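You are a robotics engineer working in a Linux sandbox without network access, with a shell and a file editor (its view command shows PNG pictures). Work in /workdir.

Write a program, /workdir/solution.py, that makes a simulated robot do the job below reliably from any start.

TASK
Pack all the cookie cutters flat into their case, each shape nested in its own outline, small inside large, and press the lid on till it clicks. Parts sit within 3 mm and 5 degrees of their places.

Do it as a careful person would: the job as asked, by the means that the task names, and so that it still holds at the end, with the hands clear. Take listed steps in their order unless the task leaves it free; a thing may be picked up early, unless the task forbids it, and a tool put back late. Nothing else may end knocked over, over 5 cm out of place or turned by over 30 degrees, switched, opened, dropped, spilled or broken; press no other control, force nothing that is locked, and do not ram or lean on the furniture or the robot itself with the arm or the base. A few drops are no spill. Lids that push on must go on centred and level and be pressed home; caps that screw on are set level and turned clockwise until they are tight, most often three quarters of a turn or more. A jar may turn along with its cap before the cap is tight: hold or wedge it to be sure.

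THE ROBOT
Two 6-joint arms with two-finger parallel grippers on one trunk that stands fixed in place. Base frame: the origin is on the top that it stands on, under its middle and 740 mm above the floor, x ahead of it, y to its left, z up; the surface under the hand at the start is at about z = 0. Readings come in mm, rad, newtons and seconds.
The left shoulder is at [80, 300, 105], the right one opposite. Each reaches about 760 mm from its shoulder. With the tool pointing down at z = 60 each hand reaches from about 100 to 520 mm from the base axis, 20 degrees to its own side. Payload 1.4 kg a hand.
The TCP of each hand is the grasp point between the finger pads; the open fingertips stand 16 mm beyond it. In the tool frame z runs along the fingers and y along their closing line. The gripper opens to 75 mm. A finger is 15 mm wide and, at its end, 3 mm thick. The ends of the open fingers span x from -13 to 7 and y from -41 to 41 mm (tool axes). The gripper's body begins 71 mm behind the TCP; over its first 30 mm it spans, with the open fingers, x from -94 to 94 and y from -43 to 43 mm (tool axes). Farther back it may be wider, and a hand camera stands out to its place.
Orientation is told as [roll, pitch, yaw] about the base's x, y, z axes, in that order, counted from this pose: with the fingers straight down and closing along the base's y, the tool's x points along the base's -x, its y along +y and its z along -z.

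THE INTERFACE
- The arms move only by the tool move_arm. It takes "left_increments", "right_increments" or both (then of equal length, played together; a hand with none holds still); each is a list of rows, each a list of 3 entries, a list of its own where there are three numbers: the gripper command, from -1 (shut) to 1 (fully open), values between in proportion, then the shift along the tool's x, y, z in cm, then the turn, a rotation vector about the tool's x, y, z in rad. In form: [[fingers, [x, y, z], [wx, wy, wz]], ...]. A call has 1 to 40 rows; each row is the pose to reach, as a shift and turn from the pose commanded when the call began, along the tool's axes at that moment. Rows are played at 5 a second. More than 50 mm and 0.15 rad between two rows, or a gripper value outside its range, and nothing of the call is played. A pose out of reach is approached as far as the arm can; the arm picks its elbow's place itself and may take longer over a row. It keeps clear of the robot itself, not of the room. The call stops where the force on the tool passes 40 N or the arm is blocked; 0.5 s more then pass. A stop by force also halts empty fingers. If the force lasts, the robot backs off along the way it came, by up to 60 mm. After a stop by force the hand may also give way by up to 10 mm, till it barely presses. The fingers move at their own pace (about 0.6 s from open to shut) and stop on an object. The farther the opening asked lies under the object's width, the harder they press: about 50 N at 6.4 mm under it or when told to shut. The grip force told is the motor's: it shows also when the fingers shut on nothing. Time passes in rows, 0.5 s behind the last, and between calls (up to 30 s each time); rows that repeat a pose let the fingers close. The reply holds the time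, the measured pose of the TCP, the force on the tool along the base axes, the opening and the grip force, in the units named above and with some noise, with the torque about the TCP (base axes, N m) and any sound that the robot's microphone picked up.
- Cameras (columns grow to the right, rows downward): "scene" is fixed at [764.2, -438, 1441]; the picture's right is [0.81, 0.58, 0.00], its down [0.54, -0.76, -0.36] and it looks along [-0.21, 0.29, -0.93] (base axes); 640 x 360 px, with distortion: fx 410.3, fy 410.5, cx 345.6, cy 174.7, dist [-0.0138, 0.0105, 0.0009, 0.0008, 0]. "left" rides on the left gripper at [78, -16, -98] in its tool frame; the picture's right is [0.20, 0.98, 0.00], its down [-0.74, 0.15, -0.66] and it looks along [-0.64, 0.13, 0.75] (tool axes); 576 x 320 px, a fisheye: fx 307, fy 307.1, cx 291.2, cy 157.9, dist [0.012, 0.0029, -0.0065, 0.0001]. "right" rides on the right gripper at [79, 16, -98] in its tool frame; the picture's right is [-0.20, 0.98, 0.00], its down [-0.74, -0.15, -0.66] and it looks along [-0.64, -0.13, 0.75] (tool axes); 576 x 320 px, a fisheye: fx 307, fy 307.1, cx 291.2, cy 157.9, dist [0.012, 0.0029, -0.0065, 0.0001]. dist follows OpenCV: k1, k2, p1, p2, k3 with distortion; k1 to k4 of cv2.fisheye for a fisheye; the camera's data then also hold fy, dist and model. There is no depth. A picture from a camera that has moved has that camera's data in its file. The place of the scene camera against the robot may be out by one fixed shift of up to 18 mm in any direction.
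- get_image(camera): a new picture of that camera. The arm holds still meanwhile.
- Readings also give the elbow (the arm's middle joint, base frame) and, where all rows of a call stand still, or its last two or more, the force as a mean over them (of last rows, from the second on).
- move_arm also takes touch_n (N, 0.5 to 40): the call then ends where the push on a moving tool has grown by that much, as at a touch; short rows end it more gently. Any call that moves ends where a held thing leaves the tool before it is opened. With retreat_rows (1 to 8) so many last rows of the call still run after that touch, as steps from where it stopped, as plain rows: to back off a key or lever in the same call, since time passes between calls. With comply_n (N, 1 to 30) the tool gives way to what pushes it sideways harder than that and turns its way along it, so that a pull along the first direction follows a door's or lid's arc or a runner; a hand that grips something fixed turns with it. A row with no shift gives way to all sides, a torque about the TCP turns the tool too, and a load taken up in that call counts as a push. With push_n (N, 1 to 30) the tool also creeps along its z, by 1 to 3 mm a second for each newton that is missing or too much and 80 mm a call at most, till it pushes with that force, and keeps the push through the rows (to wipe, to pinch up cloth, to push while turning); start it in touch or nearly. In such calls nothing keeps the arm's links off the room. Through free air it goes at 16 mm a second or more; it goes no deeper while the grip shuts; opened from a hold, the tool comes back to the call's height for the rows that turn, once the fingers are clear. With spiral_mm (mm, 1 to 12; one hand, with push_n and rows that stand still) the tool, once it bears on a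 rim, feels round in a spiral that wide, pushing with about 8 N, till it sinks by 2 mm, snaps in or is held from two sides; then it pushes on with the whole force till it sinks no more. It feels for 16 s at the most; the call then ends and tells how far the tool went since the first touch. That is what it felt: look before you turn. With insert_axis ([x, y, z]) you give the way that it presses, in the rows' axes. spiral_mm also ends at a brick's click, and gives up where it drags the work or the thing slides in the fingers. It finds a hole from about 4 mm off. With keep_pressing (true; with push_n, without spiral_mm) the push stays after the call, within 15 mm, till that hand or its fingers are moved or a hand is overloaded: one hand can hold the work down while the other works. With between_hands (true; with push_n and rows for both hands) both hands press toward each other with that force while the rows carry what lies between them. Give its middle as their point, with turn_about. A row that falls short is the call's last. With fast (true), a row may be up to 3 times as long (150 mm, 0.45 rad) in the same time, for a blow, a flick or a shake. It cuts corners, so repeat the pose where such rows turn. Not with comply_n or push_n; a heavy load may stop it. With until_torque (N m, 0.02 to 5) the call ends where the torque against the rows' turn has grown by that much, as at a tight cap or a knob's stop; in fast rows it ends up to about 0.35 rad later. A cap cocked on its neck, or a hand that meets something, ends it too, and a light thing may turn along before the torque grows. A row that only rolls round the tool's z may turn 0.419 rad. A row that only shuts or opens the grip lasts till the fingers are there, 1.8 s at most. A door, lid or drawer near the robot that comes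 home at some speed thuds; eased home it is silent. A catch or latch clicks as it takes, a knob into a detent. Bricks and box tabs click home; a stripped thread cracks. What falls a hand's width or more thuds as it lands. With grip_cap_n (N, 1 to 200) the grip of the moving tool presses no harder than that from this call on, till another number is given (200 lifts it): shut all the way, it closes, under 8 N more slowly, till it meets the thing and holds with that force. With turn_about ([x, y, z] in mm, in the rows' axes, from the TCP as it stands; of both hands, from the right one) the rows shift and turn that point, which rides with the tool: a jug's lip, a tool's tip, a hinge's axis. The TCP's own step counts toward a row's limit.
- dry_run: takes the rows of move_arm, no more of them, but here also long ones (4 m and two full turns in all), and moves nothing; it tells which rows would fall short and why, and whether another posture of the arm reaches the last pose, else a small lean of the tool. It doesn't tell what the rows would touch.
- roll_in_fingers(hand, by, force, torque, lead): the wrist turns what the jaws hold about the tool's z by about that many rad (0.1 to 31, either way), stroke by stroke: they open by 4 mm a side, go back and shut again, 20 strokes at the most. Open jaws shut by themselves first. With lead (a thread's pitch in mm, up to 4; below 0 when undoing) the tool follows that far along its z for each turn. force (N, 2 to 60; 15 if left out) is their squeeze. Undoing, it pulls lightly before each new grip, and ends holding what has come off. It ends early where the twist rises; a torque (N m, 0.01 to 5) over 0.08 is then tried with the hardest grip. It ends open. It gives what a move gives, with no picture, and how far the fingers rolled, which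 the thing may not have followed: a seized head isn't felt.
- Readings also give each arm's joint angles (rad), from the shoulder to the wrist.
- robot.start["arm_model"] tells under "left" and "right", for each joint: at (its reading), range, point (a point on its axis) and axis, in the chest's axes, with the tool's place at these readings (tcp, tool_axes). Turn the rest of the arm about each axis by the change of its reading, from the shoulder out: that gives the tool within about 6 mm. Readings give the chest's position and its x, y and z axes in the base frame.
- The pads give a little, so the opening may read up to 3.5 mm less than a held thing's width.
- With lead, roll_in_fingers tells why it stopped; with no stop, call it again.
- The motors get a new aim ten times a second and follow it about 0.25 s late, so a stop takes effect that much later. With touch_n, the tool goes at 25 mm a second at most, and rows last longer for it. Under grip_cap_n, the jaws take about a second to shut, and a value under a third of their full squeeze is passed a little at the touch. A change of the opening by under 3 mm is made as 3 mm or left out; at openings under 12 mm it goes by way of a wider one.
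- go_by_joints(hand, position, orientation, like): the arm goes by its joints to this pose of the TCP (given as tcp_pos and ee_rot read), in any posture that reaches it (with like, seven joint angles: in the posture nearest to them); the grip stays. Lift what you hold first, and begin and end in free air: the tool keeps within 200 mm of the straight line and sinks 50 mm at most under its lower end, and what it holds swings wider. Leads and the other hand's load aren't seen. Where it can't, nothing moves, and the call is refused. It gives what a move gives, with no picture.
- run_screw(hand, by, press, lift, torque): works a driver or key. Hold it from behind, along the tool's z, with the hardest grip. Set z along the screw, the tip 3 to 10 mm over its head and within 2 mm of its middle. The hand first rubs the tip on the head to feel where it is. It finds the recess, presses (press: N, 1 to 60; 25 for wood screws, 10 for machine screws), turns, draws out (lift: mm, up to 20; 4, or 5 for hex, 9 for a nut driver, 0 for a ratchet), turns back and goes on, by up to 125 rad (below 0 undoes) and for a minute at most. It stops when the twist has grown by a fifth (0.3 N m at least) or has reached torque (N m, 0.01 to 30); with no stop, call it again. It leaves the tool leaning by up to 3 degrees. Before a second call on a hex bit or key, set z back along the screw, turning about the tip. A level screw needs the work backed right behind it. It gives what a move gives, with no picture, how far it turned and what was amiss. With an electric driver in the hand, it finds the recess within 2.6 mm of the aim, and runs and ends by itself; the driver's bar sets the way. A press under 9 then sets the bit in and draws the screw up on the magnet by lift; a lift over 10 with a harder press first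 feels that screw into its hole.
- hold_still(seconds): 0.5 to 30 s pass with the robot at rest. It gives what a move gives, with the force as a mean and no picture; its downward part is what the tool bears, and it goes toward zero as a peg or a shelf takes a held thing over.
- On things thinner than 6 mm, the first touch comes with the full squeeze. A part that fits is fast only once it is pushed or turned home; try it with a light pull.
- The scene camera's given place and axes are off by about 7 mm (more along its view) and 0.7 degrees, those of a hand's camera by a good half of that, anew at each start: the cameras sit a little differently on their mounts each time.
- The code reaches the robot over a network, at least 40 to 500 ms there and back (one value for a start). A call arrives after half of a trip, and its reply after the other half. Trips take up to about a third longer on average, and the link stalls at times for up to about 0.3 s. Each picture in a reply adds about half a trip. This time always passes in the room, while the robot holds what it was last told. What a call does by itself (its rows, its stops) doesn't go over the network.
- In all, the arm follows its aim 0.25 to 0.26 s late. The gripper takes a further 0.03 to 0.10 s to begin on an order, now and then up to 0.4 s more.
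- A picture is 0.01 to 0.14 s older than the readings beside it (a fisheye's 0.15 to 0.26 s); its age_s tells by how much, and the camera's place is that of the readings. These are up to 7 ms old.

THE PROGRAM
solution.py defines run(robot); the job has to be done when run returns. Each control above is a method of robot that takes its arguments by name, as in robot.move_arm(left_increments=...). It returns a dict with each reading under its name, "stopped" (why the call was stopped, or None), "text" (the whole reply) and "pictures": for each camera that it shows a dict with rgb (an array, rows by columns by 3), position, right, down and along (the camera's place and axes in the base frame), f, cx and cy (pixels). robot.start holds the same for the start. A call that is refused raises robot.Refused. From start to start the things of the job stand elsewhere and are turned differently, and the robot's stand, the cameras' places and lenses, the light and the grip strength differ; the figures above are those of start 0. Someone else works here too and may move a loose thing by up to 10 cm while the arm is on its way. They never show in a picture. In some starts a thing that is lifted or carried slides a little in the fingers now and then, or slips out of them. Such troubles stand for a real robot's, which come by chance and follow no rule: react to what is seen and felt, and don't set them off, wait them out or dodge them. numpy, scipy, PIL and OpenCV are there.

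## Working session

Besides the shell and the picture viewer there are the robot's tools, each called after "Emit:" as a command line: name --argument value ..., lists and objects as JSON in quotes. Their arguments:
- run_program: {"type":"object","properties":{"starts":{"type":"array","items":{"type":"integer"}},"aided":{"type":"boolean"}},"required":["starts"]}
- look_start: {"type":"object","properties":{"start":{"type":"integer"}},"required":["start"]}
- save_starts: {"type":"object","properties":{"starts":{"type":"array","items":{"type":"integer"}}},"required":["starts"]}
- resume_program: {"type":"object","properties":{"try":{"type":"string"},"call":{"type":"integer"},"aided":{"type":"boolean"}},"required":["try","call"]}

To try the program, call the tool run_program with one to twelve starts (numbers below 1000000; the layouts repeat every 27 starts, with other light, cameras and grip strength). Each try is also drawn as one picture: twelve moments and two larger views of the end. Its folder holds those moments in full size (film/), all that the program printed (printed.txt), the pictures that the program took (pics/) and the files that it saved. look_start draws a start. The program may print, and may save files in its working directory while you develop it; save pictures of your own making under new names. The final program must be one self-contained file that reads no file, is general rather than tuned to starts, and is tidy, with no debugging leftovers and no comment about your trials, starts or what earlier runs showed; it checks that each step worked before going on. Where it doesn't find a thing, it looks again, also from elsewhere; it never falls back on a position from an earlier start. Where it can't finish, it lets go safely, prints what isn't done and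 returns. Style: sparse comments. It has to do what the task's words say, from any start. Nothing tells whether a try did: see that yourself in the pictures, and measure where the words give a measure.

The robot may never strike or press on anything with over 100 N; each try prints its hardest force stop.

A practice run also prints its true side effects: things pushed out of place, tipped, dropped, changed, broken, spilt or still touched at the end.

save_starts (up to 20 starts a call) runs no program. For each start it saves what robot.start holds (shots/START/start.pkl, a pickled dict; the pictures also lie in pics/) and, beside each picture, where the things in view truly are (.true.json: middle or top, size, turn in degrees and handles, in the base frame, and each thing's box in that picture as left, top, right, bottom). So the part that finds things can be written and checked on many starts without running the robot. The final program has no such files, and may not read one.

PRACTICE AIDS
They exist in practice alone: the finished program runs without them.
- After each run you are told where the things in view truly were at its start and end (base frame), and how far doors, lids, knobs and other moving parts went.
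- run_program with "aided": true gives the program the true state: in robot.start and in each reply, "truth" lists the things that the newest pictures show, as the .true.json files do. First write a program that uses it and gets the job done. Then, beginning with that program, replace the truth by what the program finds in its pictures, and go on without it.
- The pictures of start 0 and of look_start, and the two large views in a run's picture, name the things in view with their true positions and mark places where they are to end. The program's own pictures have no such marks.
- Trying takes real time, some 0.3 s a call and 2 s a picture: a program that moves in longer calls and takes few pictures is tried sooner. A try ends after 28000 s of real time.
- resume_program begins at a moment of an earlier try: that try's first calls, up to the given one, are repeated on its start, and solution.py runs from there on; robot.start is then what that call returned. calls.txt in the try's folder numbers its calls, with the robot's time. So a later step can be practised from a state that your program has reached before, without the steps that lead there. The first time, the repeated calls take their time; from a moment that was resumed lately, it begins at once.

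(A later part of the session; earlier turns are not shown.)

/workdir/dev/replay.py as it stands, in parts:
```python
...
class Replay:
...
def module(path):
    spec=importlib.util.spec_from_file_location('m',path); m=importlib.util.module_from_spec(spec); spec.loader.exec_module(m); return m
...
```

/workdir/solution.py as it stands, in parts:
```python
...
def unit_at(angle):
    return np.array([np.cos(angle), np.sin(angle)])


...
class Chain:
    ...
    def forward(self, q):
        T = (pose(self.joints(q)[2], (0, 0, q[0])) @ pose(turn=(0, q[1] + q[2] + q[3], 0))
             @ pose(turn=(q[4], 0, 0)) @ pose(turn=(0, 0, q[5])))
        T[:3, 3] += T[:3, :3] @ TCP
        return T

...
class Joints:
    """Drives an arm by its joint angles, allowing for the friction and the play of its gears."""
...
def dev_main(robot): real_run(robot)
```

```bash
cd /workdir; python3 dev/tl.py 024_start60 402 500 square
```

```text
#402 right sm(-1.0,0.0,z0 y-1 t0)
again 0.97 156 [-0.1 0.4 0.6 -4.7 10.3 0.2]
at grasp [-1.3 -0. -2.6 2.8 3.2 8.2]
nudge [ 0. 0. -11.2 10. 0. 7.8] [-1. -1.1 -0.3 4.5 -1. 0.3] [ 0. 0. 22.4 14.4 0. 14.5]
nudge [ 0. 0. -9.7 4.4 0. 6.7] [-0. -0.1 -1.8 0.5 -0.8 7. ] [ 0. 0. 27.4 19.4 0. 19.5]
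nudge [ 0. 0. -7.9 3.9 0. 0. ] [-0.2 -0.4 0.5 0.7 -0.1 -0.1] [ 0. 0. 31.7 24.4 0. 0. ]
nudge [ 0. 0. -8. 2.7 0. 0. ] [ 0.1 0.2 -4.1 3.8 -0.7 0. ] [ 0. 0. 36.3 28.7 0. 0. ]
at grasp [-1.6 0.6 -0.6 4.7 5.2 -0.2]
take medium square cutter 44.00 43.60
#409 right sm(-1.0,0.0,z0 y-1 t0)
#412 right me(1.0,-1.0,z34 y0 t1) sm(-1.0,0.0,z0 y-1 t0)
 nest 2 0.92 0.90 83 [ -0.7 -0.2 -0. 3.7 1.5 -1580. ]
line up 25.50 [0.5 1.8 8.3 8.8 2.4 3.2] 6.25
nudge [ 0. -3.9 0. -7.2 -3.2 0. ] [ -2.9 -19.1 36.4 -21.2 -1.4 -1.5] [ 0. 40.9 0. 0. 13.1 0. ]
nudge [ 0. -4. 0. -12.4 -1.8 0. ] [ -2.2 -11.4 23.9 -23.5 -1.3 -0. ] [ 0. 34.9 0. 0. 15.9 0. ]
nudge [ 0. -5.1 0. -6.6 0. 0. ] [-0.7 -0.8 2.4 -6.1 -0.6 -0.1] [ 0. 29.3 0. 0. 0. 0. ]
nudge [ 0. -5.4 0. -2.3 0. 0. ] [ 0.4 0.7 10.4 -1.7 0.4 0.3] [ 0. 32.5 0. 0.7 0. 0. ]
nudge [ 0. -11.3 0. -8.1 -1.7 0. ] [ 2.1 -24.1 37.3 -22.7 -0.1 0.2] [ 0. 37. 0. 1.4 16.7 0. ]
#419 right me(-5.0,-1.0,z21 y0 t1) sm(-3.0,0.0,z0 y0 t0)
 nest 2 0.87 0.53 78 [ -3. 0. -0.2 2.3 -7.9 -1572.5]
line up 25.50 [ 1.1 -1.6 -5.1 9.9 12.7 -6.2] 4.79
nudge [ 0. -9.6 0. -4.1 -3.6 0. ] [-3. 0.6 3.7 -1.7 -5.6 -0.4] [ 0. 31. 0. 0. 19.1 0. ]
nudge [ 0. -11.9 0. -5.2 0. 0. ] [ 0.2 -14.9 17. -12.3 0.1 0. ] [ 0. 36. 0. 3.2 0. 0. ]
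nudge [ 0. -6.1 0. -6.1 0. 0. ] [-0.3 -0.3 4.9 -7.3 -0.3 0. ] [ 0. 33.8 0. 0. 0. 0. ]
nudge [ 0. -8.2 0. -2.6 0. 0. ] [ 0.9 -17.4 22.9 -8.5 0.5 -0.2] [ 0. 38.1 0. 0. 0. 0. ]
#424 right me(-7.0,-1.0,z24 y0 t1) sm(-4.0,0.0,z0 y0 t0)
 nest 2 0.75 0.48 76 [ -4.2 -0.2 -0.4 -0.5 -1.2 -1579.2]
line up 25.50 [ 0.2 -2. -1.7 27.5 25. 0.2] 3.89
nudge [ 0. 0. 0. -6.2 0. 8.2] [-1. 0.3 6.4 -6.8 -0.2 7.3] [ 0. 0. 0. 0. 0. 19.2]
nudge [ 0. -6.4 0. -3.7 0. 0. ] [-0. -7.6 16.5 -9.2 0. -0.6] [ 0. 32.1 0. 0. 0. 0. ]
nudge [ 0. -7.6 0. -7.5 0. 0. ] [ 0. -6.9 6.9 -7.1 0.4 0.4] [ 0. 31.3 0. 0. 0. 0. ]
nudge [ 0. -4.4 0. -6. 0. 0. ] [ 1.6 -5.9 13.5 -8.9 0.1 -0. ] [ 0. 31.8 0. 0.6 0. 0. ]
#429 right me(-7.0,-1.0,z23 y-1 t2) sm(-4.0,0.0,z0 y0 t0)
 nest 2 0.68 0.67 69 [ -4. -0.1 -0.3 -3.3 -0.1 -1574.6]
line up 25.50 [ 0.6 -2.5 -3.1 33.4 26.3 -7.5] 5.29
nudge [ 0. -5.6 0. -8.3 0. 0. ] [ 0.7 -6.5 15.3 -13.8 -0.5 0.2] [ 0. 30.7 0. 0. 0. 0. ]
nudge [ 0. -7.1 0. -6.8 0. 0. ] [ -1.8 -2.2 5.8 -12.4 0.2 -0.1] [ 0. 30. 0. 0. 0. 0.]
nudge [ 0. -7.6 0. 0. 0. -3. ] [ 0.5 -3.2 3.5 -1.4 -0.4 -3.2] [ 0. 33.7 0. 0. 0. 22. ]
nudge [ 0. -6.7 0. 0. 0. 6.6] [ 0.5 -6.9 6.6 -0.3 0.1 9.3] [ 0. 37.1 0. 0. 0. 20.1]
#434 right me(-6.0,-1.0,z24 y-1 t3) sm(-3.0,0.0,z0 y0 t0)
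 nest 2 0.69 0.56 70 [ -2.9 -0.2 -0.3 -1. -0.8 -1572.6]
line up 25.50 [ 0.4 -1. -1.9 75.2 29.1 -5.2] 3.43
nudge [ 0. 12.3 0. 8.4 -3.7 -5.3] [-1.7 4.5 27.7 -4. -7.8 -6.1] [ 0. 50.6 0. 27.2 16.1 21.8]
nudge [ 0. -6.2 0. -6. 4. 0. ] [ 0.3 -16.3 31.5 -17.7 5.9 0.3] [ 0. 36.9 0. 0. 17.1 0. ]
nudge [ 0. -6.2 0. -8.7 -2.1 4.6] [ -0.7 -10.6 21.6 -19.2 -1.7 5.8] [ 0. 30.9 0. 0. 10.1 17.4]
nudge [ 0. -6.8 0. -4.2 0. 0. ] [-1.2 -1.5 2.4 -3.4 0.2 -0.2] [ 0. 27.6 0. 0. 0. 0. ]
#441 right me(-6.0,-1.0,z23 y-1 t1) sm(-2.0,0.0,z0 y0 t1)
 nest 2 0.58 0.49 58 [ -5. -0. -0.3 -5.6 -0.4 -1572.6]
line up 25.50 [ 0.9 -1.8 -3.3 -31.4 4.3 -14.1] 4.35
nudge [ 0. -6.4 0. -7.9 -1.8 -14.4] [ 0.6 -15.9 31.3 -22.8 -0.2 -13.7] [ 0. 31.6 0. 1.2 10.8 21.1]
nudge [ 0. -6.8 0. -6.9 -1.6 0. ] [ 0.3 -39.1 75.3 -41.7 -1.4 -0.4] [ 0. 25.6 0. 0. 13.2 0. ]
nudge [ 0. -7.4 0. -19.3 0. 0. ] [ -1.2 -18.2 35.3 -33.1 -0.3 -0.1] [ 0. 19.6 0. 0. 0. 0. ]
nudge [ 0. -7.6 0. -12.1 0. 4.5] [ -1.7 -18.6 37. -31.2 -0.4 1.6] [ 0. 13.6 0. 0. 0. 16.2]
#446 right me(-7.0,-1.0,z22 y0 t1) sm(-2.0,0.0,z0 y0 t1)
 nest 2 0.57 0.42 55 [ -6. 0.1 -0.3 -1. 3.3 -1564.3]
line up 25.50 [ 0.6 -2.7 -4.4 10.4 20.6 -0.4] 5.83
nudge [ 0. -8.6 0. -7.6 0. 4.4] [ 1.6 -8.3 15.6 -17.9 0.7 3.7] [ 0. 7.6 0. 0. 0. 19.1]
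nudge [ 0. -8.5 0. -1.9 0. 0. ] [ 0.9 -5.2 9.8 -8.9 -0.6 -1.4] [0. 7.8 0. 0. 0. 0. ]
nudge [ 0. -8.7 0. 0. 0. 4.7] [-1.1 -7.4 13.3 -6.5 0.2 8.7] [ 0. 10.4 0. 0. 0. 19.8]
nudge [ 0. -8.2 0. -4.5 0. -6.1] [ 0.9 -0.5 0.7 -0.1 0.1 -7.3] [ 0. 11.3 0. 0. 0. 21.7]
#451 right me(-6.0,-1.0,z22 y-1 t2) sm(-1.0,0.0,z0 y0 t0)
 nest 2 0.54 0.42 55 [ -5.2 0.3 -0.2 -6. 4.5 -1566.8]
line up 25.50 [ 0.4 -1.8 -4.3 26.1 24.6 0.2] 4.49
nudge [ 0. -8.4 0. -3.8 0. 6. ] [-1.5 0.5 0.6 -3.8 -0.2 7.3] [ 0. 16.3 0. 5. 0. 15.9]
nudge [ 0. -9.2 0. 0. 0. 0. ] [-1.1 -3.1 6.3 -5.1 -0.2 -1.9] [ 0. 21.3 0. 0. 0. 0. ]
nudge [ 0. -9.4 0. 0. 0. 0. ] [ 0.5 -1.2 1.7 -0.4 0. 1.5] [ 0. 25.9 0. 0. 0. 0. ]
nudge [ 0. -9.3 0. 0. 0. 3.1] [ 0.7 -5.8 7.6 -1.2 0.1 3.5] [ 0. 30.9 0. 0. 0. 14.7]
TROUBLE the medium square cutter could not be lined up
#457 right me(-6.0,-1.0,z22 y-1 t2) sm(-1.0,0.0,z0 y0 t0)
#459 scene me(-9.0,-2.0,z45 y-1 t4) sm(-1.0,0.0,z0 y0 t0)
#462 right sm(-1.0,0.0,z0 y0 t0)
#465 right me(9.0,0.0,z37 y0 t3) sm(-1.0,0.0,z0 y0 t0)
 nest 2 0.87 0.53 71 [ -1.5 0. -0.1 -6.3 11. -1572.1]
line up 25.50 [-0.3 11.1 11.7 45.5 -0.3 6.4] 21.51
nudge [ 0. 6.6 0. -31.8 -2.5 0. ] [ -2.9 4.1 15.6 -44.1 -2.2 -0.5] [ 0. 55.6 0. 5. 13.4 0. ]
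nudge [ 0. -4.9 0. 0. 0. -5.6] [-1.4 -2.1 3.7 -3.3 -1.6 -5. ] [ 0. 33.6 0. 0. 0. 20.6]
nudge [ 0. -4.1 0. 0. 0. 0. ] [ -0.4 -16.7 33. -18.3 -0.8 -0. ] [ 0. 35.7 0. 0. 0. 0. ]
nudge [ 0. -5. 0. -2.7 0. 4.9] [-0.6 -6.9 11.9 -3.3 -1.3 1.7] [ 0. 29.7 0. 0. 0. 14.3]
nudge [ 0. -4.2 0. -8. 0. 0. ] [ -0. -8.4 18.3 -14.3 0.3 -0.2] [ 0. 28.3 0. 0. 0. 0. ]
#472 right me(-4.0,-1.0,z22 y0 t0) sm(0.0,0.0,z0 y0 t0)
 nest 2 0.79 0.44 68 [ -0. 0.5 -0.4 -2.7 -1.7 -1561.9]
line up 25.50 [ 1. -3.8 -4. -4. 8.9 -12.4] 7.67
nudge [ 0. -7.6 0. -14.4 0. -8.5] [ 3. -14.4 27.5 -28.6 0.3 -9.1] [ 0. 25.1 0. 0. 0. 21.1]
nudge [ 0. -7.4 0. -5.8 0. 0. ] [ 0. -21.2 41.8 -31. -0.4 -1. ] [ 0. 20. 0. 0. 0. 0.]
nudge [ 0. -8. 0. -5.6 0. 0. ] [ -0.9 -10.3 20.7 -19.2 0.1 -0.5] [ 0. 14. 0. 0. 0. 0.]
nudge [ 0. -9. 0. 0. 0. 9.] [ -0.3 -11. 19.9 -7.8 0.2 10.6] [ 0. 12.3 0. 0. 0. 17.5]
#477 right me(-3.0,0.0,z22 y0 t2) sm(0.0,0.0,z0 y0 t0)
 nest 2 0.68 0.70 69 [ 0.3 0.6 -0.1 2.5 2.1 -1566.4]
line up 25.50 [ 0.6 -2.4 -4. 27.3 17.1 -13.8] 5.29
nudge [ 0. -7.4 0. -8.2 0. -6.1] [ 0.1 -10. 19.3 -16.9 -0.8 -4.1] [ 0. 10.7 0. 0. 0. 20.5]
nudge [ 0. -7.4 0. -5.9 0. 0. ] [ 0.1 -10. 20.1 -21.3 0.6 0.4] [0. 8.8 0. 0. 0. 0. ]
nudge [ 0. -8.1 0. 0. 0. 0. ] [ 0.9 -6.7 12.3 -9.1 0.3 0.6] [0. 6.8 0. 0. 0. 0. ]
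nudge [ 0. -8.2 0. 0. 0. 0. ] [-0.1 -6.2 12.2 -6. -0. -0.9] [0. 7.9 0. 0. 0. 0. ]
#482 right me(-2.0,0.0,z21 y0 t3) sm(1.0,0.0,z0 y0 t1)
 nest 2 0.67 0.52 69 [ 1. 0.6 -0.2 1.9 8.4 -1559.3]
line up 25.50 [ 0.5 -1.5 -4.6 50.1 21.1 -11.8] 4.40
nudge [ 0. -8.7 0. -3.1 0. 0. ] [ 0.2 -0.6 1. -1.6 -0.2 0.1] [0. 9.3 0. 0. 0. 0. ]
nudge [ 0. -8.6 0. -2.3 0. 0. ] [ 0.2 -5.6 11.7 -11. -0.1 0.4] [ 0. 14.3 0. 2. 0. 0. ]
nudge [ 0. -9.5 0. 0. 0. 0. ] [-0.8 -5.8 10.7 -6.9 -0.6 -0.1] [ 0. 16.6 0. 0. 0. 0. ]
nudge [ 0. -8.9 0. -2.2 0. 0. ] [ 1. -3.4 6.7 -5.7 0.2 -0.1] [ 0. 19.3 0. 0. 0. 0. ]
#487 right me(-2.0,0.0,z21 y0 t4) sm(1.0,0.0,z0 y0 t1)
 nest 2 0.65 0.54 67 [ 1. 0.5 -0.2 -1.7 5.7 -1557.4]
line up 25.50 [ 0.5 -1.2 -4.8 61.6 24.3 -12.4] 4.38
nudge [ 0. -9.1 0. -1.9 0. 0. ] [ 0.3 -8.3 14.6 -8.6 0.1 0.2] [ 0. 23.5 0. 0. 0. 0. ]
nudge [ 0. -8.6 0. -5. 0. 0. ] [-0. 0. 1.1 -7.2 -0.1 0. ] [ 0. 24.1 0. 0. 0. 0. ]
nudge [ 0. -9. 0. 0. 0. -6.4] [-3.4 -1.1 0.6 -1.8 -0.2 -8.8] [ 0. 29.1 0. 0. 0. 22.6]
nudge [ 0. -7.7 0. 0. 0. 0. ] [ 0.7 -13.2 22.2 -5. 0.7 -0.1] [ 0. 34.1 0. 0. 0. 0. ]
#492 right me(-5.0,-1.0,z22 y0 t4) sm(3.0,1.0,z0 y1 t0)
 nest 2 0.54 0.52 55 [ -0.5 0.7 -0.2 2.7 1.2 -1556. ]
line up 25.50 [ 0.7 -3.1 -3.6 94.3 28.7 3.4] 6.90
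TROUBLE the medium square cutter sits too badly in the fingers
#494 right me(-5.0,-1.0,z22 y0 t4) sm(3.0,1.0,z0 y1 t0)
#496 scene me(-6.0,-1.0,z40 y0 t5) sm(3.0,1.0,z0 y1 t0)
#499 right sm(3.0,1.0,z0 y1 t0)
```

```bash
cd /workdir; cat dev/calls.py; python3 dev/calls.py 024_start60 409 424 | cut -c1-260
```

```text
from replay import *
import sys,re
run,a,b=sys.argv[1],int(sys.argv[2]),int(sys.argv[3]); pat=sys.argv[4] if len(sys.argv)>4 else 'lid'
R=Replay(run)
for n in range(a,min(b,len(R.L))+1):
    e=R.L[n-1]; r=e.get('r',{}); side='left' if any(k.startswith('left') for k in e['kw']) or e['kw'].get('hand')=='left' else 'right'
    tr=[(t['name'][-4:],t['centre'],t['yaw'],t.get('tilt')) for t in r.get('truth',[]) if re.search(pat,t['name'])]
    if e['call'] in('get_image','dry_run'): print(n,e['call'],e['kw'].get('camera','')); continue
    extra=[l for l in r['text'].split('\n') if not re.match(r'(time_s|left_|right_|chest|\w+ joints allow)',l) and l.strip()]
    print(n,r[side+'_tcp_pos'],r[side+'_ee_rot'],'F',r[side+'_force'],r[side+'_finger_gap'],re.sub(r"[\[\]()',]|\.0\b",'',str(tr)),*extra)
409 get_image right
410 dry_run 
411 [547.1, -122.0, 69.6] [0.03, 0.176, -1.597] F [-9.0, -1.8, -2.9] 43.6  lid 793 60 21 30 0
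412 get_image right
413 [543.5, -122.5, 59.0] [0.009, 0.173, -1.606] F [9.1, 1.8, 2.7] 43.6  lid 793 60 21 30 0
414 [542.8, -124.0, 58.9] [0.012, 0.175, -1.607] F [-0.5, 0.1, 0.4] 43.6  lid 793 60 21 30 0
415 [544.3, -124.6, 58.5] [0.023, 0.178, -1.607] F [2.9, 1.0, 1.7] 43.6  lid 793 60 21 30 0
416 [545.1, -124.6, 58.5] [0.028, 0.18, -1.607] F [3.6, 0.6, 0.5] 43.6  lid 793 60 21 30 0
417 [543.4, -124.8, 55.3] [0.018, 0.176, -1.609] F [7.1, 1.7, 1.5] 43.6  lid 793 60 21 30 0
418 [541.6, -124.2, 57.3] [0.028, 0.18, -1.606] F [-5.4, -0.9, -2.1] 43.6  lid 793 60 21 30 0
419 get_image right
420 [541.6, -124.8, 56.5] [0.024, 0.185, -1.608] F [4.6, 0.9, 0.5] 43.6  lid 793 60 21 30 0
421 [541.5, -124.7, 59.3] [0.033, 0.187, -1.606] F [5.7, 1.2, 0.7] 43.6  lid 793 60 21 30 0
422 [542.1, -124.7, 58.3] [0.037, 0.189, -1.606] F [2.8, 0.7, 0.6] 43.6  lid 793 60 21 30 0
423 [540.0, -124.7, 60.5] [0.04, 0.188, -1.604] F [-4.6, -0.6, -1.3] 43.6  lid 793 60 21 30 0
424 get_image right
```

```bash
cd /workdir; python3 dev/tl.py 024_start60 0 470 square '^(case|steady|survey|tips|held|spot|again| +nest| +inner|#)' | awk '/^follow/{print; next} /^nudge/{if(n<400){print}; n++; next} {print}' | grep -v "^nudge" | cut -c1-120 | tail -150
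```

```text
follow [ 0. -0.9 -8.6 -0.7 -0.2 -1.9] [ 0 -1 0 1 0 0]
follow [ -0.1 14.7 -19.9 0.9 1.4 1.5] [-1 -1 1 1 -1 -1]
pick small star cutter [482.6 112.2 0.4] cost 51.92 q [ 662.5 982.6 857.2 764.8 -549.8 -697.2]
follow [ 4.1 -4.5 -2.3 10.3 9. 6.6] [-1 1 -1 -1 -1 -1]
follow [ 3.7 -8.7 4.4 0.3 -0.3 5.3] [-1 1 1 -1 -1 1]
at grasp [ -2. 0.3 4.1 6.6 -2.6 -31. ]
at grasp [ 0.3 0.1 -0.3 3.1 -22. -17.5]
take small star cutter 34.02 32.80
follow [ 0. 2.2 -5.2 4.6 -0.3 -0.2] [ 0 -1 0 1 0 0]
aside [125.8 74.4] 1
follow [-16.6 15.9 10.4 -7.4 -9.5 -7.4] [ 1 1 1 -1 1 1]
follow [ -6.7 1.3 -10.8 -2.6 1.4 -0.5] [ 1 1 1 -1 1 1]
put down [ 3.6 3.8 3.7 11.7 -3.5 -7.2]
follow [ 0. -20. 6. -5.2 0. -0.1] [ 0 -1 -1 1 0 0]
pick small star cutter [129.3 78.3 0. ] cost 0.90 q [1284.6 518. 1560.2 1045.6 -13.6 1331.7]
follow [ 0.3 -2.1 -5.8 6.4 3.4 0. ] [-1 1 1 -1 1 1]
follow [ 1.6 -5.8 8.6 -9.2 2.5 -0.4] [-1 1 1 -1 -1 -1]
at grasp [ 0.5 0.5 -0.8 3.4 -9.6 4.5]
at grasp [ 0.5 0.5 -0.8 3.4 -9.6 4.5]
take small star cutter 34.02 34.20
follow [ -0.5 -13. 10.4 -0.7 0.5 -1. ] [ 0 -1 -1 1 0 0]
follow [ 1.1 -0.2 -4.2 -5.3 -1.4 3.5] [-1 1 -1 -1 -1 -1]
line up 8.50 [ 1.5 -0.7 28.7 -9.8 1.2 -6.1] 18.17
follow [ 2.3 -2.6 4.4 0.1 0.1 -0.3] [-1 1 1 -1 0 -1]
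line up 8.50 [ 0.4 -0.2 0.2 4.1 6.2 -0.3] 0.79
passed 5.00 [ 0.3 0.2 -1.1 24. 2.7 0.8]
follow [ 0. 2.9 -4.8 17.5 0.3 0. ] [ 0 -1 0 1 0 0]
CHECK small star cutter 0.95 0.96 [ 0.2 -0.3] [ -0.1 0.2 -2.1 -12.7 4. ]
follow [-3.4 -5.3 -0.8 5.6 -0.7 -1.8] [-1 -1 1 -1 -1 1]
pick small round cutter [ 750.3 -331.9 -0.2] cost 6.93 q [ -19.7 1032.4 862.4 537.3 -126.2 -1668.4]
follow [ -4.2 -11.5 16.8 -3.1 -4.8 2.8] [ 1 1 -1 -1 -1 -1]
follow [-3.7 -0. -1.4 7.4 1.3 0.2] [ 1 -1 1 -1 1 1]
follow [-0.9 2.1 7.9 5.2 -0.2 -1.5] [ 1 1 0 -1 0 0]
follow [-2. -5.5 3.8 2.7 -0.9 -2.8] [ 1 1 -1 -1 1 1]
glide [ 0.9 1.1 -1.6] 0.94
follow [-2.6 -8.4 14.4 -1.8 0.6 -1.6] [ 1 1 -1 0 1 1]
glide [1.9 0.7 1. ] 0.92
at grasp [-2. -0.8 -1.1 -1.4 4. -1.7]
at grasp [ 0.3 -0.1 0.8 0.5 -5.3 1.5]
take small round cutter 2.00 3.20
follow [ 0. 16.6 -13.8 11.2 0.1 0.3] [ 0 -1 0 1 0 0]
aside [ 495.7 -411.7] 1
follow [-2.2 -2.9 8.4 -6.4 1.2 -1.2] [-1 1 1 -1 1 1]
follow [-1. 3.9 -5.9 -1.9 -3.6 1. ] [ 1 1 -1 -1 0 0]
put down [-1.8 0.2 -0.3 -2.5 4.9 -1.7]
follow [ 0. -8.5 1.7 4.3 0.2 0.4] [ 0 -1 0 1 0 0]
pick small round cutter [ 497.5 -411.9 0. ] cost 0.90 q [-175. 871.4 968.9 1281.6 -17.9 -929.2]
follow [-3.1 7.4 -7.4 -0.1 -2.8 -2.9] [ 1 1 -1 -1 -1 -1]
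follow [ -3.9 -4.5 -0.1 -13.2 -0.6 -4. ] [ 1 1 -1 -1 1 1]
at grasp [-4.5 1.2 1.2 -1.6 18.6 26.1]
at grasp [ 2.5 -0.1 -2.4 -5.7 -5.2 13.5]
take small round cutter 46.28 45.00
follow [ 0. -1.4 2.1 1.8 -0.4 0.2] [ 0 -1 0 1 0 0]
follow [-3.7 1.5 1.1 -4.9 3.7 -2.6] [ 1 -1 1 -1 1 1]
line up 25.50 [-1.6 -3.6 6. 0.1 4.2 0. ] 8.12
line up 25.50 [-0.1 -0.2 -0. 29.2 5.6 0. ] 1.03
passed 22.00 [-0.1 -0.2 19.3 40.7 15. -4.7]
line up 8.50 [-0.6 0.6 10.7 37.4 15.4 0. ] 6.99
line up 8.50 [ 0.2 -0.1 0.8 40.6 16.8 -0. ] 1.54
passed 5.00 [-0.3 0.6 0.5 56.3 31.4 -0. ]
follow [ 0. -2. 4.9 0.7 0. 0. ] [ 0 -1 -1 1 0 0]
CHECK small round cutter 0.65 0.69 [0.4 0.2] [ 0.7 -1.1 -4.2 -4.1 -53. ]
follow [-5.7 -5.5 -8.5 2.8 -2.8 2.5] [ 1 -1 1 -1 1 -1]
pick medium star cutter [ 328.6 -107.5 -0.2] cost 0.90 q [ 664.1 430.7 1696.2 997.1 -15.4 -203.1]
follow [-1.6 0.5 9.9 -5.1 2.9 -0.9] [ 1 1 1 -1 1 -1]
follow [-0.8 5.2 -8.8 1. 0.2 -1.3] [ 1 1 1 -1 -1 0]
at grasp [ 2.4 -1.9 -0.5 -1.2 -3.5 1.4]
at grasp [-0.7 -0. 0. 6.3 7. -3.6]
take medium star cutter 43.92 44.30
follow [ 0. -11.6 11. -4.6 0. -1.5] [ 0 -1 -1 1 0 0]
follow [ -0.4 -13.2 17.2 -20.4 1.1 4.9] [ 1 1 -1 -1 1 -1]
line up 25.50 [ 1.1 0.7 10.6 4.6 12.7 -4.9] 7.05
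follow [ 3.7 -1.5 2.5 -2.1 1.8 4. ] [-1 0 1 -1 -1 -1]
line up 25.50 [ 0.8 -0.2 -0.2 2.6 8.1 -5. ] 1.59
line up 25.50 [ 0. -0.1 0.1 2.5 12.8 -6.8] 0.56
passed 22.00 [-0. -0.4 20. 12.2 9.4 -4.1]
line up 8.50 [-0.7 -0. 11.3 16.5 10.9 4.4] 7.18
line up 8.50 [ 0.3 -0.3 0.4 21.1 2.9 -2.3] 1.04
passed 5.00 [-0.4 -0.2 8.6 24.1 8.1 2.8]
line up 8.50 [-0.5 -0.2 0.1 23.4 9.3 2.6] 1.23
passed 5.00 [-0.9 -0.7 8.2 33.3 8.5 -5.5]
line up 8.50 [-1. -0.7 -0.3 31.6 9.6 -6.9] 2.43
line up 8.50 [-0.5 -0.7 -0.4 33.8 7.2 -6.2] 1.96
line up 8.50 [-0.2 1.2 -0.7 42. 4.7 -1.5] 2.63
line up 8.50 [-0.5 -0.5 -0.7 33.9 6.1 -6.9] 1.71
passed 5.00 [-3.1 -0.3 7.6 40.3 4.9 1.8]
line up 8.50 [-3.2 -0.3 -0.8 42.6 4.9 2. ] 6.05
line up 8.50 [ -0.2 0.3 -0.4 38.8 -21.3 0.8] 1.56
passed 5.00 [ -0.6 -2.2 -0.7 40. -20.1 7.2]
low trouble the medium star cutter does not go in
follow [ 0. 2.5 -3.3 7.2 0.6 1.9] [ 0 -1 0 1 0 0]
CHECK medium star cutter 0.92 0.93 [2.6 1.2] [ 2.6 1.3 -0.5 -13.3 2. ]
follow [-0.3 -3.2 3.7 -0.7 -1.6 -0.7] [-1 -1 1 -1 0 1]
CHECK medium star cutter 0.97 0.97 [2.8 1.1] [ 2.8 1.1 -0.3 14.8 10.6]
follow [ 1.9 -10.3 10.8 -7.4 2.4 4.5] [ 0 1 -1 1 -1 -1]
CHECK medium star cutter 0.96 0.96 [2.7 1.1] [ 2.7 1.1 -0.1 -8.4 4.7]
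TROUBLE the medium star cutter is not on its seat
pick medium star cutter [455. -37.1 8. ] cost 1.03 q [ 496.6 839.8 991.2 1287.7 -21.3 1774. ]
follow [ 0.9 -6.4 17.3 -7.6 3.9 6.1] [-1 1 1 -1 1 1]
follow [ 1.4 -8.5 8.8 -8.7 -3.5 -1.8] [ 0 1 -1 -1 -1 -1]
at grasp [ 0.2 -1.2 1.4 -9.2 0.6 2.6]
at grasp [-0.4 -0.9 -0.7 -7.9 4.2 0.6]
take medium star cutter 43.92 44.30
follow [ 0. -0.7 2.1 5.1 0.4 0.3] [ 0 -1 0 1 0 0]
follow [ -2.6 1.6 -18.7 -1.7 1.3 -0.3] [ 1 1 -1 -1 0 -1]
line up 25.50 [ 3.4 -0.1 14.8 -0.6 -15. -24.4] 11.15
follow [ 0.1 2. 1.6 2.9 -0.1 2.8] [ 0 -1 1 -1 -1 -1]
line up 25.50 [ 1.8 -0.9 -0.7 2.4 -8.3 -20.8] 3.89
line up 25.50 [-1.4 1.2 0.6 14.9 2.4 10.4] 3.46
line up 25.50 [ 0. -0.8 1. 6.4 -3.9 8.8] 1.60
passed 22.00 [-1.4 0.3 15.6 2.5 16. 2.8]
line up 8.50 [-1.7 2.7 6.8 -0.2 11.5 38.4] 7.48
line up 8.50 [-2.5 -1.5 -4.5 -3.3 -0.7 0.4] 6.00
line up 8.50 [ -1.4 -0.6 -3.3 13.5 -22.1 3.2] 3.63
line up 8.50 [ 0.1 0.1 -1.2 21.4 -36. 4.2] 1.53
passed 5.00 [ -2. -1.4 -0.1 13.1 -23.5 3.4]
line up 8.50 [ -2.2 -1.5 -8.6 10.4 -16.1 5.8] 7.23
line up 8.50 [ 0.1 -0.8 1.8 20.8 -44.5 5.7] 2.45
line up 8.50 [ -1.1 -1. -2.8 24.2 -42.8 4.4] 3.58
line up 8.50 [ -2.2 -1.6 -5.3 31.1 -52.7 5.6] 6.21
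line up 8.50 [ -0.9 -0.4 -1.9 45.6 -68.7 4.1] 3.33
line up 8.50 [ -0.2 0.1 -1.6 49.2 -73.6 5.8] 3.01
passed 5.00 [ -0.6 -0.1 1.3 45.6 -67.3 -4.2]
follow [ 0. -0.8 -5.6 5.8 0.1 -0.7] [ 0 -1 -1 1 0 0]
CHECK medium star cutter 0.97 0.95 [-0.9 -1.1] [-0.9 -1. -0.6 -6.9 -6.1]
follow [ 3.9 -11.9 7.2 -9.2 3.5 8.7] [-1 -1 1 -1 1 1]
pick medium square cutter [ 330. -387.4 -0. ] cost 1.47 q [-268.4 407. 1765.3 1094.8 9.5 -160. ]
follow [ 2.5 8.4 1.8 -9.1 -2.8 1. ] [ 1 1 1 -1 1 -1]
follow [ 1.4 3.7 5.5 -3.1 0.3 -7.2] [ 0 1 1 -1 1 -1]
at grasp [-1.3 -0. -2.6 2.8 3.2 8.2]
at grasp [-1.6 0.6 -0.6 4.7 5.2 -0.2]
take medium square cutter 44.00 43.60
follow [ 0. -10.9 4.4 -2.6 -1. 0.1] [ 0 -1 -1 1 0 0]
follow [ 0.6 -20.7 46.1 -40.2 1.2 0.5] [ 1 1 -1 -1 -1 1]
line up 25.50 [0.5 1.8 8.3 8.8 2.4 3.2] 6.25
follow [ -1.9 -4. 40.3 -24. -1.9 0.9] [1 0 1 0 0 1]
line up 25.50 [ 1.1 -1.6 -5.1 9.9 12.7 -6.2] 4.79
line up 25.50 [ 0.2 -2. -1.7 27.5 25. 0.2] 3.89
line up 25.50 [ 0.6 -2.5 -3.1 33.4 26.3 -7.5] 5.29
line up 25.50 [ 0.4 -1. -1.9 75.2 29.1 -5.2] 3.43
follow [ -1.7 -2.1 5. -15.2 -0.6 1. ] [ 1 1 -1 1 1 0]
line up 25.50 [ 0.9 -1.8 -3.3 -31.4 4.3 -14.1] 4.35
line up 25.50 [ 0.6 -2.7 -4.4 10.4 20.6 -0.4] 5.83
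line up 25.50 [ 0.4 -1.8 -4.3 26.1 24.6 0.2] 4.49
TROUBLE the medium square cutter could not be lined up
follow [ 0. -9. 11.9 1.1 0.1 0. ] [ 0 -1 0 1 0 0]
follow [-1.2 -1.3 5.5 -5.6 0.8 1.7] [ 1 -1 1 -1 1 -1]
follow [ -3.2 3.5 -3.6 -34. 0.6 -6. ] [-1 1 -1 1 -1 1]
line up 25.50 [-0.3 11.1 11.7 45.5 -0.3 6.4] 21.51
follow [ -0.9 -19. 47.6 -1.9 -0. 2.8] [ 0 -1 1 1 -1 1]
```

```bash
cd /workdir/dev; cat > t40.py <<'E'
from replay import *
import sys
run,a,b=sys.argv[1],int(sys.argv[2]),int(sys.argv[3])
m=module(f'/workdir/runs/{run}/solution.py'); R=Replay(run,b)
play=m.Joints.play
def p(self,path,**o):
    r=play(self,path,**o)
    if R.k>=a:
        T=self.chain.forward(self.aim); M=self.chain.forward(self.motor); d=(M-T)[:3,3]; rad=m.unit_at(self.aim[0])
        print(R.k,len(path),'aim',(self.aim*1000).round(),'motor-aim',((self.motor-self.aim)*1000).round(),'dr %.1f dz %.1f'%(d[:2]@rad,d[2]),'F',self.reply[self.side+'_force'],self.sure)
    return r
m.Joints.play=p
try: m.dev_main(R)
except R.End: pass
E
time python3 t40.py 024_start60 60 470 > /tmp/t40.txt; awk 'NR%1==0' /tmp/t40.txt | sed 's/  */ /g' | tail -105 | cut -c1-150
```

```text
326 3 aim [ 665. 800. 970. 1362. -33. -1802.] motor-aim [ -2. 10. 13. -11. 1. -1.] dr -1.0 dz -7.7 F [-3.2, -2.1, -2.0] True
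327 3 aim [ 663. 794. 983. 1351. -34. -1803.] motor-aim [ 0. -12. 14. -6. -10. -0.] dr -1.3 dz 1.3 F [0.8, 0.3, 1.0] True
328 3 aim [ 663. 782. 997. 1341. -34. -1804.] motor-aim [-0. -0. 3. -9. 2. 1.] dr 1.6 dz -0.5 F [0.9, 0.9, 0.4] True
329 3 aim [ 663. 782. 1000. 1338. -34. -1803.] motor-aim [ 0. -0. -0. 6. -13. -0.] dr -1.3 dz -0.5 F [1.1, 1.2, 0.9] True
330 3 aim [ 663. 782. 999. 1338. -34. -1803.] motor-aim [ 1. 0. 0. -5. 2. -0.] dr 1.3 dz 0.1 F [2.9, 2.4, 1.6] True
331 3 aim [ 664. 782. 1000. 1339. -33. -1808.] motor-aim [ 0. -0. 0. 0. -0. 2.] dr -0.2 dz -0.1 F [1.0, 0.8, 1.1] True
333 3 aim [ 664. 782. 1000. 1345. -41. -1826.] motor-aim [ 0. -0. 0. 2. -11. 3.] dr -0.7 dz -0.4 F [0.9, 1.2, 0.3] True
334 3 aim [ 665. 782. 1000. 1344. -41. -1822.] motor-aim [ 0. 0. 7. -4. 1. 1.] dr -0.7 dz -1.9 F [1.9, 1.2, 0.9] True
335 3 aim [ 665. 776. 1007. 1340. -40. -1830.] motor-aim [-1. 3. 8. -4. 2. -1.] dr -1.1 dz -3.3 F [5.4, 5.0, 2.8] True
336 3 aim [ 664. 771. 1016. 1334. -41. -1831.] motor-aim [ 0. -4. 3. -2. -8. 0.] dr -0.1 dz 0.6 F [1.4, 1.3, 1.0] True
338 3 aim [ 665. 767. 1019. 1329. -40. -1822.] motor-aim [ 1. 0. -0. 3. -4. -2.] dr -0.6 dz -0.2 F [0.9, 0.4, 0.6] True
339 3 aim [ 666. 767. 1019. 1330. -39. -1824.] motor-aim [-1. 0. -0. 2. -4. -0.] dr -0.5 dz -0.3 F [-0.3, -0.8, 0.2] True
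340 3 aim [ 665. 768. 1018. 1330. -39. -1824.] motor-aim [-1. 0. 0. 2. -3. -0.] dr -0.6 dz -0.3 F [-0.7, -1.3, -1.3] True
341 3 aim [ 664. 768. 1019. 1329. -39. -1824.] motor-aim [ 1. -0. -0. 2. 1. -1.] dr -0.4 dz 0.1 F [-0.4, 0.3, 0.4] True
343 3 aim [ 664. 785. 1019. 1325. -42. -1825.] motor-aim [-1. 5. 0. 1. -5. 0.] dr -0.7 dz -2.6 F [0.4, 0.4, -0.3] True
346 3 aim [ 663. 806. 1019. 1317. -33. -1787.] motor-aim [ 1. -1. 11. -7. 5. -1.] dr -0.9 dz -2.3 F [3.9, 3.7, 1.4] True
347 3 aim [ 664. 801. 1030. 1308. -33. -1789.] motor-aim [ 1. -8. 24. -10. -2. -0.] dr -3.2 dz -2.7 F [4.5, 3.6, 0.7] True
348 3 aim [ 664. 787. 1054. 1288. -33. -1789.] motor-aim [-1. -3. 21. -9. -2. 0.] dr -3.0 dz -4.0 F [0.0, 0.8, -0.7] True
349 3 aim [ 663. 775. 1075. 1270. -33. -1789.] motor-aim [ 2. 5. 5. 1. -2. 0.] dr -1.8 dz -3.8 F [4.9, 3.1, 1.0] True
350 3 aim [ 666. 772. 1080. 1265. -33. -1789.] motor-aim [ 0. 0. 16. -5. -2. -1.] dr -2.9 dz -4.3 F [-0.1, 0.0, -1.4] True
352 3 aim [ 666. 763. 1096. 1253. -33. -1789.] motor-aim [ 1. -5. 21. -10. 3. 0.] dr -2.6 dz -2.9 F [1.8, 1.3, 1.1] True
353 3 aim [ 667. 751. 1117. 1235. -33. -1789.] motor-aim [ -0. 2. 17. -10. -2. 0.] dr -2.2 dz -5.2 F [4.7, 3.2, 0.9] True
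354 3 aim [ 667. 742. 1135. 1220. -33. -1789.] motor-aim [-3. 3. 10. -5. -2. -0.] dr -1.7 dz -4.0 F [2.0, 2.3, -0.7] True
355 3 aim [ 664. 736. 1145. 1211. -33. -1789.] motor-aim [ 1. 7. 0. 2. -2. 0.] dr -0.9 dz -3.1 F [4.1, 2.3, 1.6] True
357 3 aim [ 665. 736. 1145. 1209. -33. -1789.] motor-aim [ 3. 2. 5. -5. 1. 1.] dr -0.0 dz -2.1 F [0.4, 1.3, 0.4] True
358 3 aim [ 667. 734. 1150. 1204. -31. -1788.] motor-aim [ 1. 2. 0. 0. -0. 0.] dr -0.2 dz -0.9 F [4.3, 2.4, 0.8] True
359 3 aim [ 668. 736. 1150. 1204. -31. -1791.] motor-aim [-0. 0. 0. 0. -0. 1.] dr -0.2 dz -0.2 F [-0.2, -0.3, -1.2] True
360 3 aim [ 668. 736. 1151. 1204. -32. -1793.] motor-aim [-1. -0. -0. -0. 0. 1.] dr -0.0 dz 0.0 F [-0.3, -0.3, -0.4] True
362 3 aim [ 667. 750. 1151. 1200. -32. -1792.] motor-aim [-2. -6. 14. -2. 0. -0.] dr -2.7 dz -0.9 F [-0.8, -0.7, -0.9] True
365 3 aim [ 665. 729. 1164. 1192. -31. -1787.] motor-aim [-1. -8. 2. 2. -0. -0.] dr -0.4 dz 3.2 F [-0.9, 0.2, -0.2] True
366 3 aim [ 664. 721. 1166. 1194. -31. -1791.] motor-aim [-1. -0. -0. 0. -0. -3.] dr 0.1 dz 0.1 F [2.4, 0.3, 1.2] True
367 3 aim [ 663. 721. 1166. 1194. -30. -1794.] motor-aim [-0. 0. 0. -0. 0. -2.] dr 0.1 dz -0.0 F [0.9, 0.3, 0.5] True
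368 3 aim [ 663. 721. 1166. 1194. -30. -1793.] motor-aim [ 0. -0. 0. 0. 0. 0.] dr -0.0 dz 0.1 F [1.8, 1.6, 0.1] True
370 3 aim [ 663. 725. 1166. 1192. -34. -1793.] motor-aim [0. 7. 5. 1. 0. 0.] dr -2.1 dz -4.4 F [4.1, 3.5, 0.2] True
371 3 aim [ 663. 722. 1171. 1187. -33. -1792.] motor-aim [ 0. -5. 10. -5. -0. 0.] dr -1.1 dz -0.7 F [0.9, 1.5, 0.9] True
372 3 aim [ 664. 717. 1182. 1177. -33. -1792.] motor-aim [-0. 0. 7. -2. 0. -0.] dr -1.3 dz -2.0 F [3.4, 2.6, 0.7] True
373 3 aim [ 663. 712. 1189. 1171. -33. -1792.] motor-aim [ 1. 5. 0. 4. 0. -0.] dr -1.2 dz -2.4 F [1.5, 1.7, 0.7] True
375 3 aim [ 664. 712. 1189. 1171. -33. -1792.] motor-aim [ 1. -4. 14. -3. -0. 1.] dr -2.8 dz -2.2 F [4.1, 3.6, 0.6] True
376 3 aim [ 666. 704. 1203. 1159. -33. -1792.] motor-aim [ 1. -3. 10. -6. -0. -0.] dr -1.1 dz -1.6 F [3.4, 2.6, 1.3] True
377 3 aim [ 667. 701. 1213. 1148. -33. -1792.] motor-aim [-0. -0. 10. -3. 0. -0.] dr -1.9 dz -2.5 F [2.9, 2.8, 0.5] True
378 3 aim [ 666. 693. 1223. 1140. -33. -1792.] motor-aim [ 0. 5. 9. -2. -0. 0.] dr -2.2 dz -4.7 F [3.4, 1.8, 0.4] True
380 3 aim [ 667. 687. 1232. 1132. -33. -1792.] motor-aim [ 1. 0. 4. -1. -0. 0.] dr -0.8 dz -1.2 F [3.7, 2.6, 0.5] True
381 3 aim [ 667. 687. 1236. 1127. -33. -1792.] motor-aim [-1. 1. 3. -1. 0. -0.] dr -0.6 dz -1.2 F [-0.8, -0.5, -0.6] True
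382 3 aim [ 667. 683. 1239. 1126. -33. -1792.] motor-aim [ 0. -0. 9. -2. 0. -0.] dr -1.8 dz -2.3 F [3.5, 2.3, 0.9] True
383 3 aim [ 667. 678. 1248. 1117. -33. -1792.] motor-aim [ 1. 3. 2. 0. -0. -0.] dr -0.7 dz -1.7 F [2.7, 1.5, 0.1] True
385 3 aim [ 668. 681. 1250. 1114. -33. -1792.] motor-aim [-1. 0. 0. 3. -0. 0.] dr -0.9 dz -0.3 F [2.1, 0.5, -0.5] True
386 3 aim [ 667. 677. 1250. 1115. -33. -1792.] motor-aim [-1. 2. 3. -3. 0. -0.] dr -0.1 dz -1.4 F [-0.2, -0.4, -0.7] True
388 3 aim [ 666. 692. 1253. 1106. -32. -1785.] motor-aim [ 1. -3. 4. -1. -0. 3.] dr -0.6 dz 0.3 F [3.0, 3.7, 2.2] True
390 1 aim [ 666. 692. 1253. 1106. -32. -1785.] motor-aim [ 1. -3. 2. -12. -1. 1.] dr 2.6 dz 1.2 F [0.3, -0.2, 0.3] True
391 7 aim [ 665. 651. 1114. 1240. -33. -1784.] motor-aim [ 1. 26. 19. -12. 0. -1.] dr -2.1 dz -16.9 F [1.5, 2.7, -1.6] True
396 27 aim [-376. 233. 1702. 1153. -13. -3.] motor-aim [ 9. 15. 3. -1. -6. -4.] dr -0.8 dz -4.8 F [4.6, -1.4, 1.2] True
399 9 aim [-260. 396. 1681. 1212. 19. -174.] motor-aim [ -4. -18. -0. -1. -12. 15.] dr 1.2 dz 4.8 F [0.2, -0.3, 2.0] True
401 10 aim [-267. 432. 1773. 1091. 21. -176.] motor-aim [ -1. -23. 4. 2. -9. 7.] dr 0.2 dz 5.6 F [-0.8, 0.9, 1.6] True
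403 3 aim [-268. 409. 1765. 1103. 12. -161.] motor-aim [-1. -1. 11. -5. -1. -7.] dr -2.1 dz -1.9 F [1.5, -0.1, 0.5] True
404 3 aim [-269. 408. 1767. 1102. 11. -162.] motor-aim [-0. -0. 8. -4. -1. 0.] dr -1.6 dz -1.6 F [3.2, 0.3, 0.5] True
405 3 aim [-269. 408. 1767. 1102. 10. -161.] motor-aim [-0. -0. 8. -3. -0. -0.] dr -2.0 dz -1.5 F [4.1, -0.3, 1.0] True
406 3 aim [-269. 407. 1767. 1101. 10. -161.] motor-aim [ 0. 0. 4. 1. -1. 0.] dr -1.5 dz -0.6 F [2.6, -0.9, -0.4] True
407 1 aim [-269. 407. 1767. 1101. 10. -161.] motor-aim [ 1. 0. 4. -0. 0. 0.] dr -1.4 dz -0.8 F [2.0, -0.8, 0.6] True
408 6 aim [-267. 330. 1607. 1312. 10. -161.] motor-aim [ -1. 13. 28. -19. -1. 0.] dr -3.3 dz -9.7 F [0.8, 0.0, -1.6] True
411 17 aim [ 222. 1018. 587. 1475. -176. 1831.] motor-aim [ -6. -46. 71. -36. 13. -9.] dr -2.8 dz 3.7 F [-9.0, -1.8, -2.9] True
413 10 aim [ 225. 972. 665. 1440. -162. 1837.] motor-aim [ -8. -4. 40. -24. -2. -9.] dr -1.8 dz -8.3 F [9.1, 1.8, 2.7] True
414 3 aim [ 216. 964. 705. 1409. -168. 1828.] motor-aim [ -3. -15. 36. -14. 2. -1.] dr -3.1 dz -2.4 F [-0.5, 0.1, 0.4] True
415 3 aim [ 214. 945. 742. 1382. -168. 1827.] motor-aim [ -2. -7. 24. -11. 1. -0.] dr -1.8 dz -2.7 F [2.9, 1.0, 1.7] True
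416 3 aim [ 211. 933. 766. 1364. -167. 1827.] motor-aim [-1. 4. 2. 1. -1. -0.] dr -0.7 dz -2.7 F [3.6, 0.6, 0.5] True
417 3 aim [ 211. 932. 768. 1363. -168. 1827.] motor-aim [ 0. 6. 10. 1. 0. 0.] dr -2.5 dz -5.9 F [7.1, 1.7, 1.5] True
418 3 aim [ 211. 926. 778. 1355. -169. 1827.] motor-aim [ 2. -13. 37. -15. 2. 0.] dr -3.9 dz -3.9 F [-5.4, -0.9, -2.1] True
420 3 aim [ 213. 904. 816. 1336. -171. 1827.] motor-aim [-3. 10. 4. 2. -2. -0.] dr -1.6 dz -6.0 F [4.6, 0.9, 0.5] True
421 3 aim [ 210. 902. 819. 1333. -173. 1827.] motor-aim [ 0. -3. 17. -7. 0. 0.] dr -1.8 dz -3.1 F [5.7, 1.2, 0.7] True
422 3 aim [ 211. 893. 836. 1320. -173. 1827.] motor-aim [-0. 6. 5. -1. -0. 0.] dr -1.0 dz -4.1 F [2.8, 0.7, 0.6] True
423 3 aim [ 210. 891. 841. 1317. -173. 1827.] motor-aim [ 1. -9. 23. -6. 0. -0.] dr -3.1 dz -1.9 F [-4.6, -0.6, -1.3] True
425 3 aim [ 211. 882. 864. 1304. -173. 1835.] motor-aim [-1. 0. 6. -1. -0. -1.] dr -1.2 dz -1.9 F [5.1, 1.3, 1.3] True
426 3 aim [ 210. 875. 870. 1300. -173. 1834.] motor-aim [-0. -1. 16. -6. 0. -1.] dr -2.2 dz -4.0 F [4.1, 1.4, 1.0] True
427 3 aim [ 210. 867. 887. 1287. -173. 1833.] motor-aim [0. 1. 7. 0. 0. 0.] dr -1.6 dz -2.4 F [1.1, 0.6, -0.1] True
428 3 aim [ 210. 863. 894. 1282. -172. 1834.] motor-aim [ 2. -1. 14. -3. 0. -0.] dr -2.3 dz -3.1 F [1.5, 0.1, -0.9] True
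430 3 aim [ 212. 856. 907. 1270. -172. 1834.] motor-aim [ 1. -1. 15. -6. -0. 0.] dr -2.1 dz -3.7 F [1.3, 0.2, 0.3] True
431 3 aim [ 212. 848. 923. 1258. -173. 1834.] motor-aim [-2. 5. 6. -6. 0. -0.] dr -0.1 dz -3.9 F [2.7, 0.6, 1.2] True
432 3 aim [ 211. 845. 928. 1252. -173. 1831.] motor-aim [ 0. 4. 4. -1. -0. -0.] dr -0.7 dz -3.1 F [0.5, -0.5, 0.0] True
433 3 aim [ 211. 843. 932. 1251. -173. 1837.] motor-aim [ 0. -0. 7. -0. 0. 3.] dr -1.3 dz -1.8 F [5.6, 0.9, 2.5] True
436 31 aim [ 226. 1051. 538. 1534. -153. 1839.] motor-aim [ -8. -31. 30. -22. -10. 1.] dr 1.7 dz 8.4 F [-9.1, -2.7, -1.9] True
437 3 aim [ 218. 1033. 567. 1520. -166. 1834.] motor-aim [ -2. -8. 28. -12. -4. -1.] dr -1.7 dz -3.0 F [0.6, 1.0, -0.1] True
438 3 aim [ 216. 1019. 595. 1502. -166. 1834.] motor-aim [ 0. -10. 31. -12. 2. 0.] dr -2.7 dz -3.3 F [-0.9, 0.2, -0.7] True
439 3 aim [ 217. 1003. 626. 1481. -166. 1839.] motor-aim [ -1. -4. 22. -10. 0. 1.] dr -1.3 dz -3.5 F [-0.2, 0.2, -0.2] True
440 3 aim [ 216. 991. 648. 1467. -166. 1840.] motor-aim [-1. 5. 2. 1. 0. -0.] dr -0.8 dz -3.3 F [7.7, 1.6, 2.0] True
442 3 aim [ 215. 990. 650. 1460. -167. 1825.] motor-aim [ 1. -9. 31. -15. 2. 1.] dr -2.1 dz -3.6 F [9.6, 1.9, 3.2] True
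443 3 aim [ 215. 974. 682. 1438. -167. 1826.] motor-aim [ 0. -32. 75. -35. 0. -0.] dr -5.4 dz -4.0 F [0.2, -0.3, 0.4] True
444 3 aim [ 216. 934. 757. 1384. -167. 1826.] motor-aim [ -1. -11. 35. -14. -0. -0.] dr -3.4 dz -4.1 F [6.5, 1.3, 2.3] True
445 3 aim [ 214. 916. 792. 1358. -167. 1830.] motor-aim [ -2. -11. 37. -19. -0. -3.] dr -2.8 dz -4.4 F [-2.5, -0.3, 0.4] True
447 3 aim [ 213. 896. 829. 1331. -168. 1831.] motor-aim [ 2. 0. 16. -10. 1. -1.] dr -1.1 dz -4.3 F [7.5, 1.7, 3.0] True
448 3 aim [ 214. 888. 845. 1319. -167. 1831.] motor-aim [ 1. 3. 10. -7. -1. -1.] dr -0.8 dz -4.2 F [8.2, 1.1, 2.8] True
449 3 aim [ 215. 883. 855. 1312. -168. 1834.] motor-aim [-1. 1. 13. -6. 0. 4.] dr -1.2 dz -4.2 F [1.5, 0.1, -0.6] True
450 3 aim [ 214. 876. 868. 1301. -168. 1832.] motor-aim [ 1. 8. 1. 4. 0. -1.] dr -1.6 dz -4.1 F [-3.8, 0.2, -1.5] True
452 3 aim [ 215. 875. 869. 1302. -167. 1837.] motor-aim [-2. 9. 1. -0. -0. 1.] dr -0.4 dz -4.4 F [7.4, 1.0, 3.1] True
453 3 aim [ 213. 875. 869. 1302. -168. 1838.] motor-aim [-1. 6. 6. -5. -0. -2.] dr -0.4 dz -4.6 F [6.3, 0.3, 2.8] True
454 3 aim [ 212. 872. 876. 1297. -168. 1836.] motor-aim [ 1. 8. 2. -0. 0. 1.] dr -0.6 dz -4.5 F [6.4, 0.5, 0.6] True
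455 3 aim [ 213. 871. 877. 1296. -168. 1841.] motor-aim [ 1. 4. 8. -1. 0. 0.] dr -1.5 dz -3.9 F [3.0, 1.1, 0.6] True
Trying again: the medium square cutter could not be lined up.
456 1 aim [ 213. 871. 877. 1296. -168. 1841.] motor-aim [ 1. 4. 8. -1. 0. 0.] dr -1.5 dz -3.9 F [2.4, 0.3, 0.3] True
458 4 aim [ 215. 802. 885. 1323. -168. 1841.] motor-aim [ -1. 15. 12. -19. 0. 0.] dr 1.8 dz -9.9 F [7.3, 2.2, 1.7] True
461 21 aim [ 433. 519. 1132. 1191. -20. -19.] motor-aim [-7. 20. 5. -1. -8. 16.] dr -0.3 dz -9.5 F [6.8, 2.2, 2.4] True
464 22 aim [ 210. 1066. 489. 1534. -159. 1835.] motor-aim [ 3. -26. 22. -30. 12. -16.] dr 3.2 dz 6.8 F [-8.5, -2.1, -2.7] True
466 13 aim [ 217. 1002. 565. 1533. -168. 1836.] motor-aim [ 1. 2. 49. -25. 12. -7.] dr -3.2 dz -14.2 F [10.3, 2.4, 1.6] True
467 3 aim [ 218. 1011. 614. 1476. -159. 1829.] motor-aim [ -3. -2. 16. -12. 0. -0.] dr 0.2 dz -2.7 F [3.3, 1.1, 1.4] True
468 3 aim [ 215. 1003. 630. 1464. -159. 1823.] motor-aim [-1. 3. 4. -3. -2. 1.] dr 0.1 dz -2.2 F [7.6, 1.8, 3.4] True
469 3 aim [ 213. 1002. 633. 1461. -161. 1824.] motor-aim [ -0. -13. 33. -18. -1. -0.] dr -1.4 dz -2.3 F [10.0, 1.5, 2.3] True
470 3 aim [ 213. 984. 666. 1440. -161. 1829.] motor-aim [-1. -2. 12. -1. -1. -3.] dr -2.2 dz -2.2 F [5.8, 0.9, 1.8] True
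real	0m26.425s
user	0m26.454s
sys	0m0.277s
```

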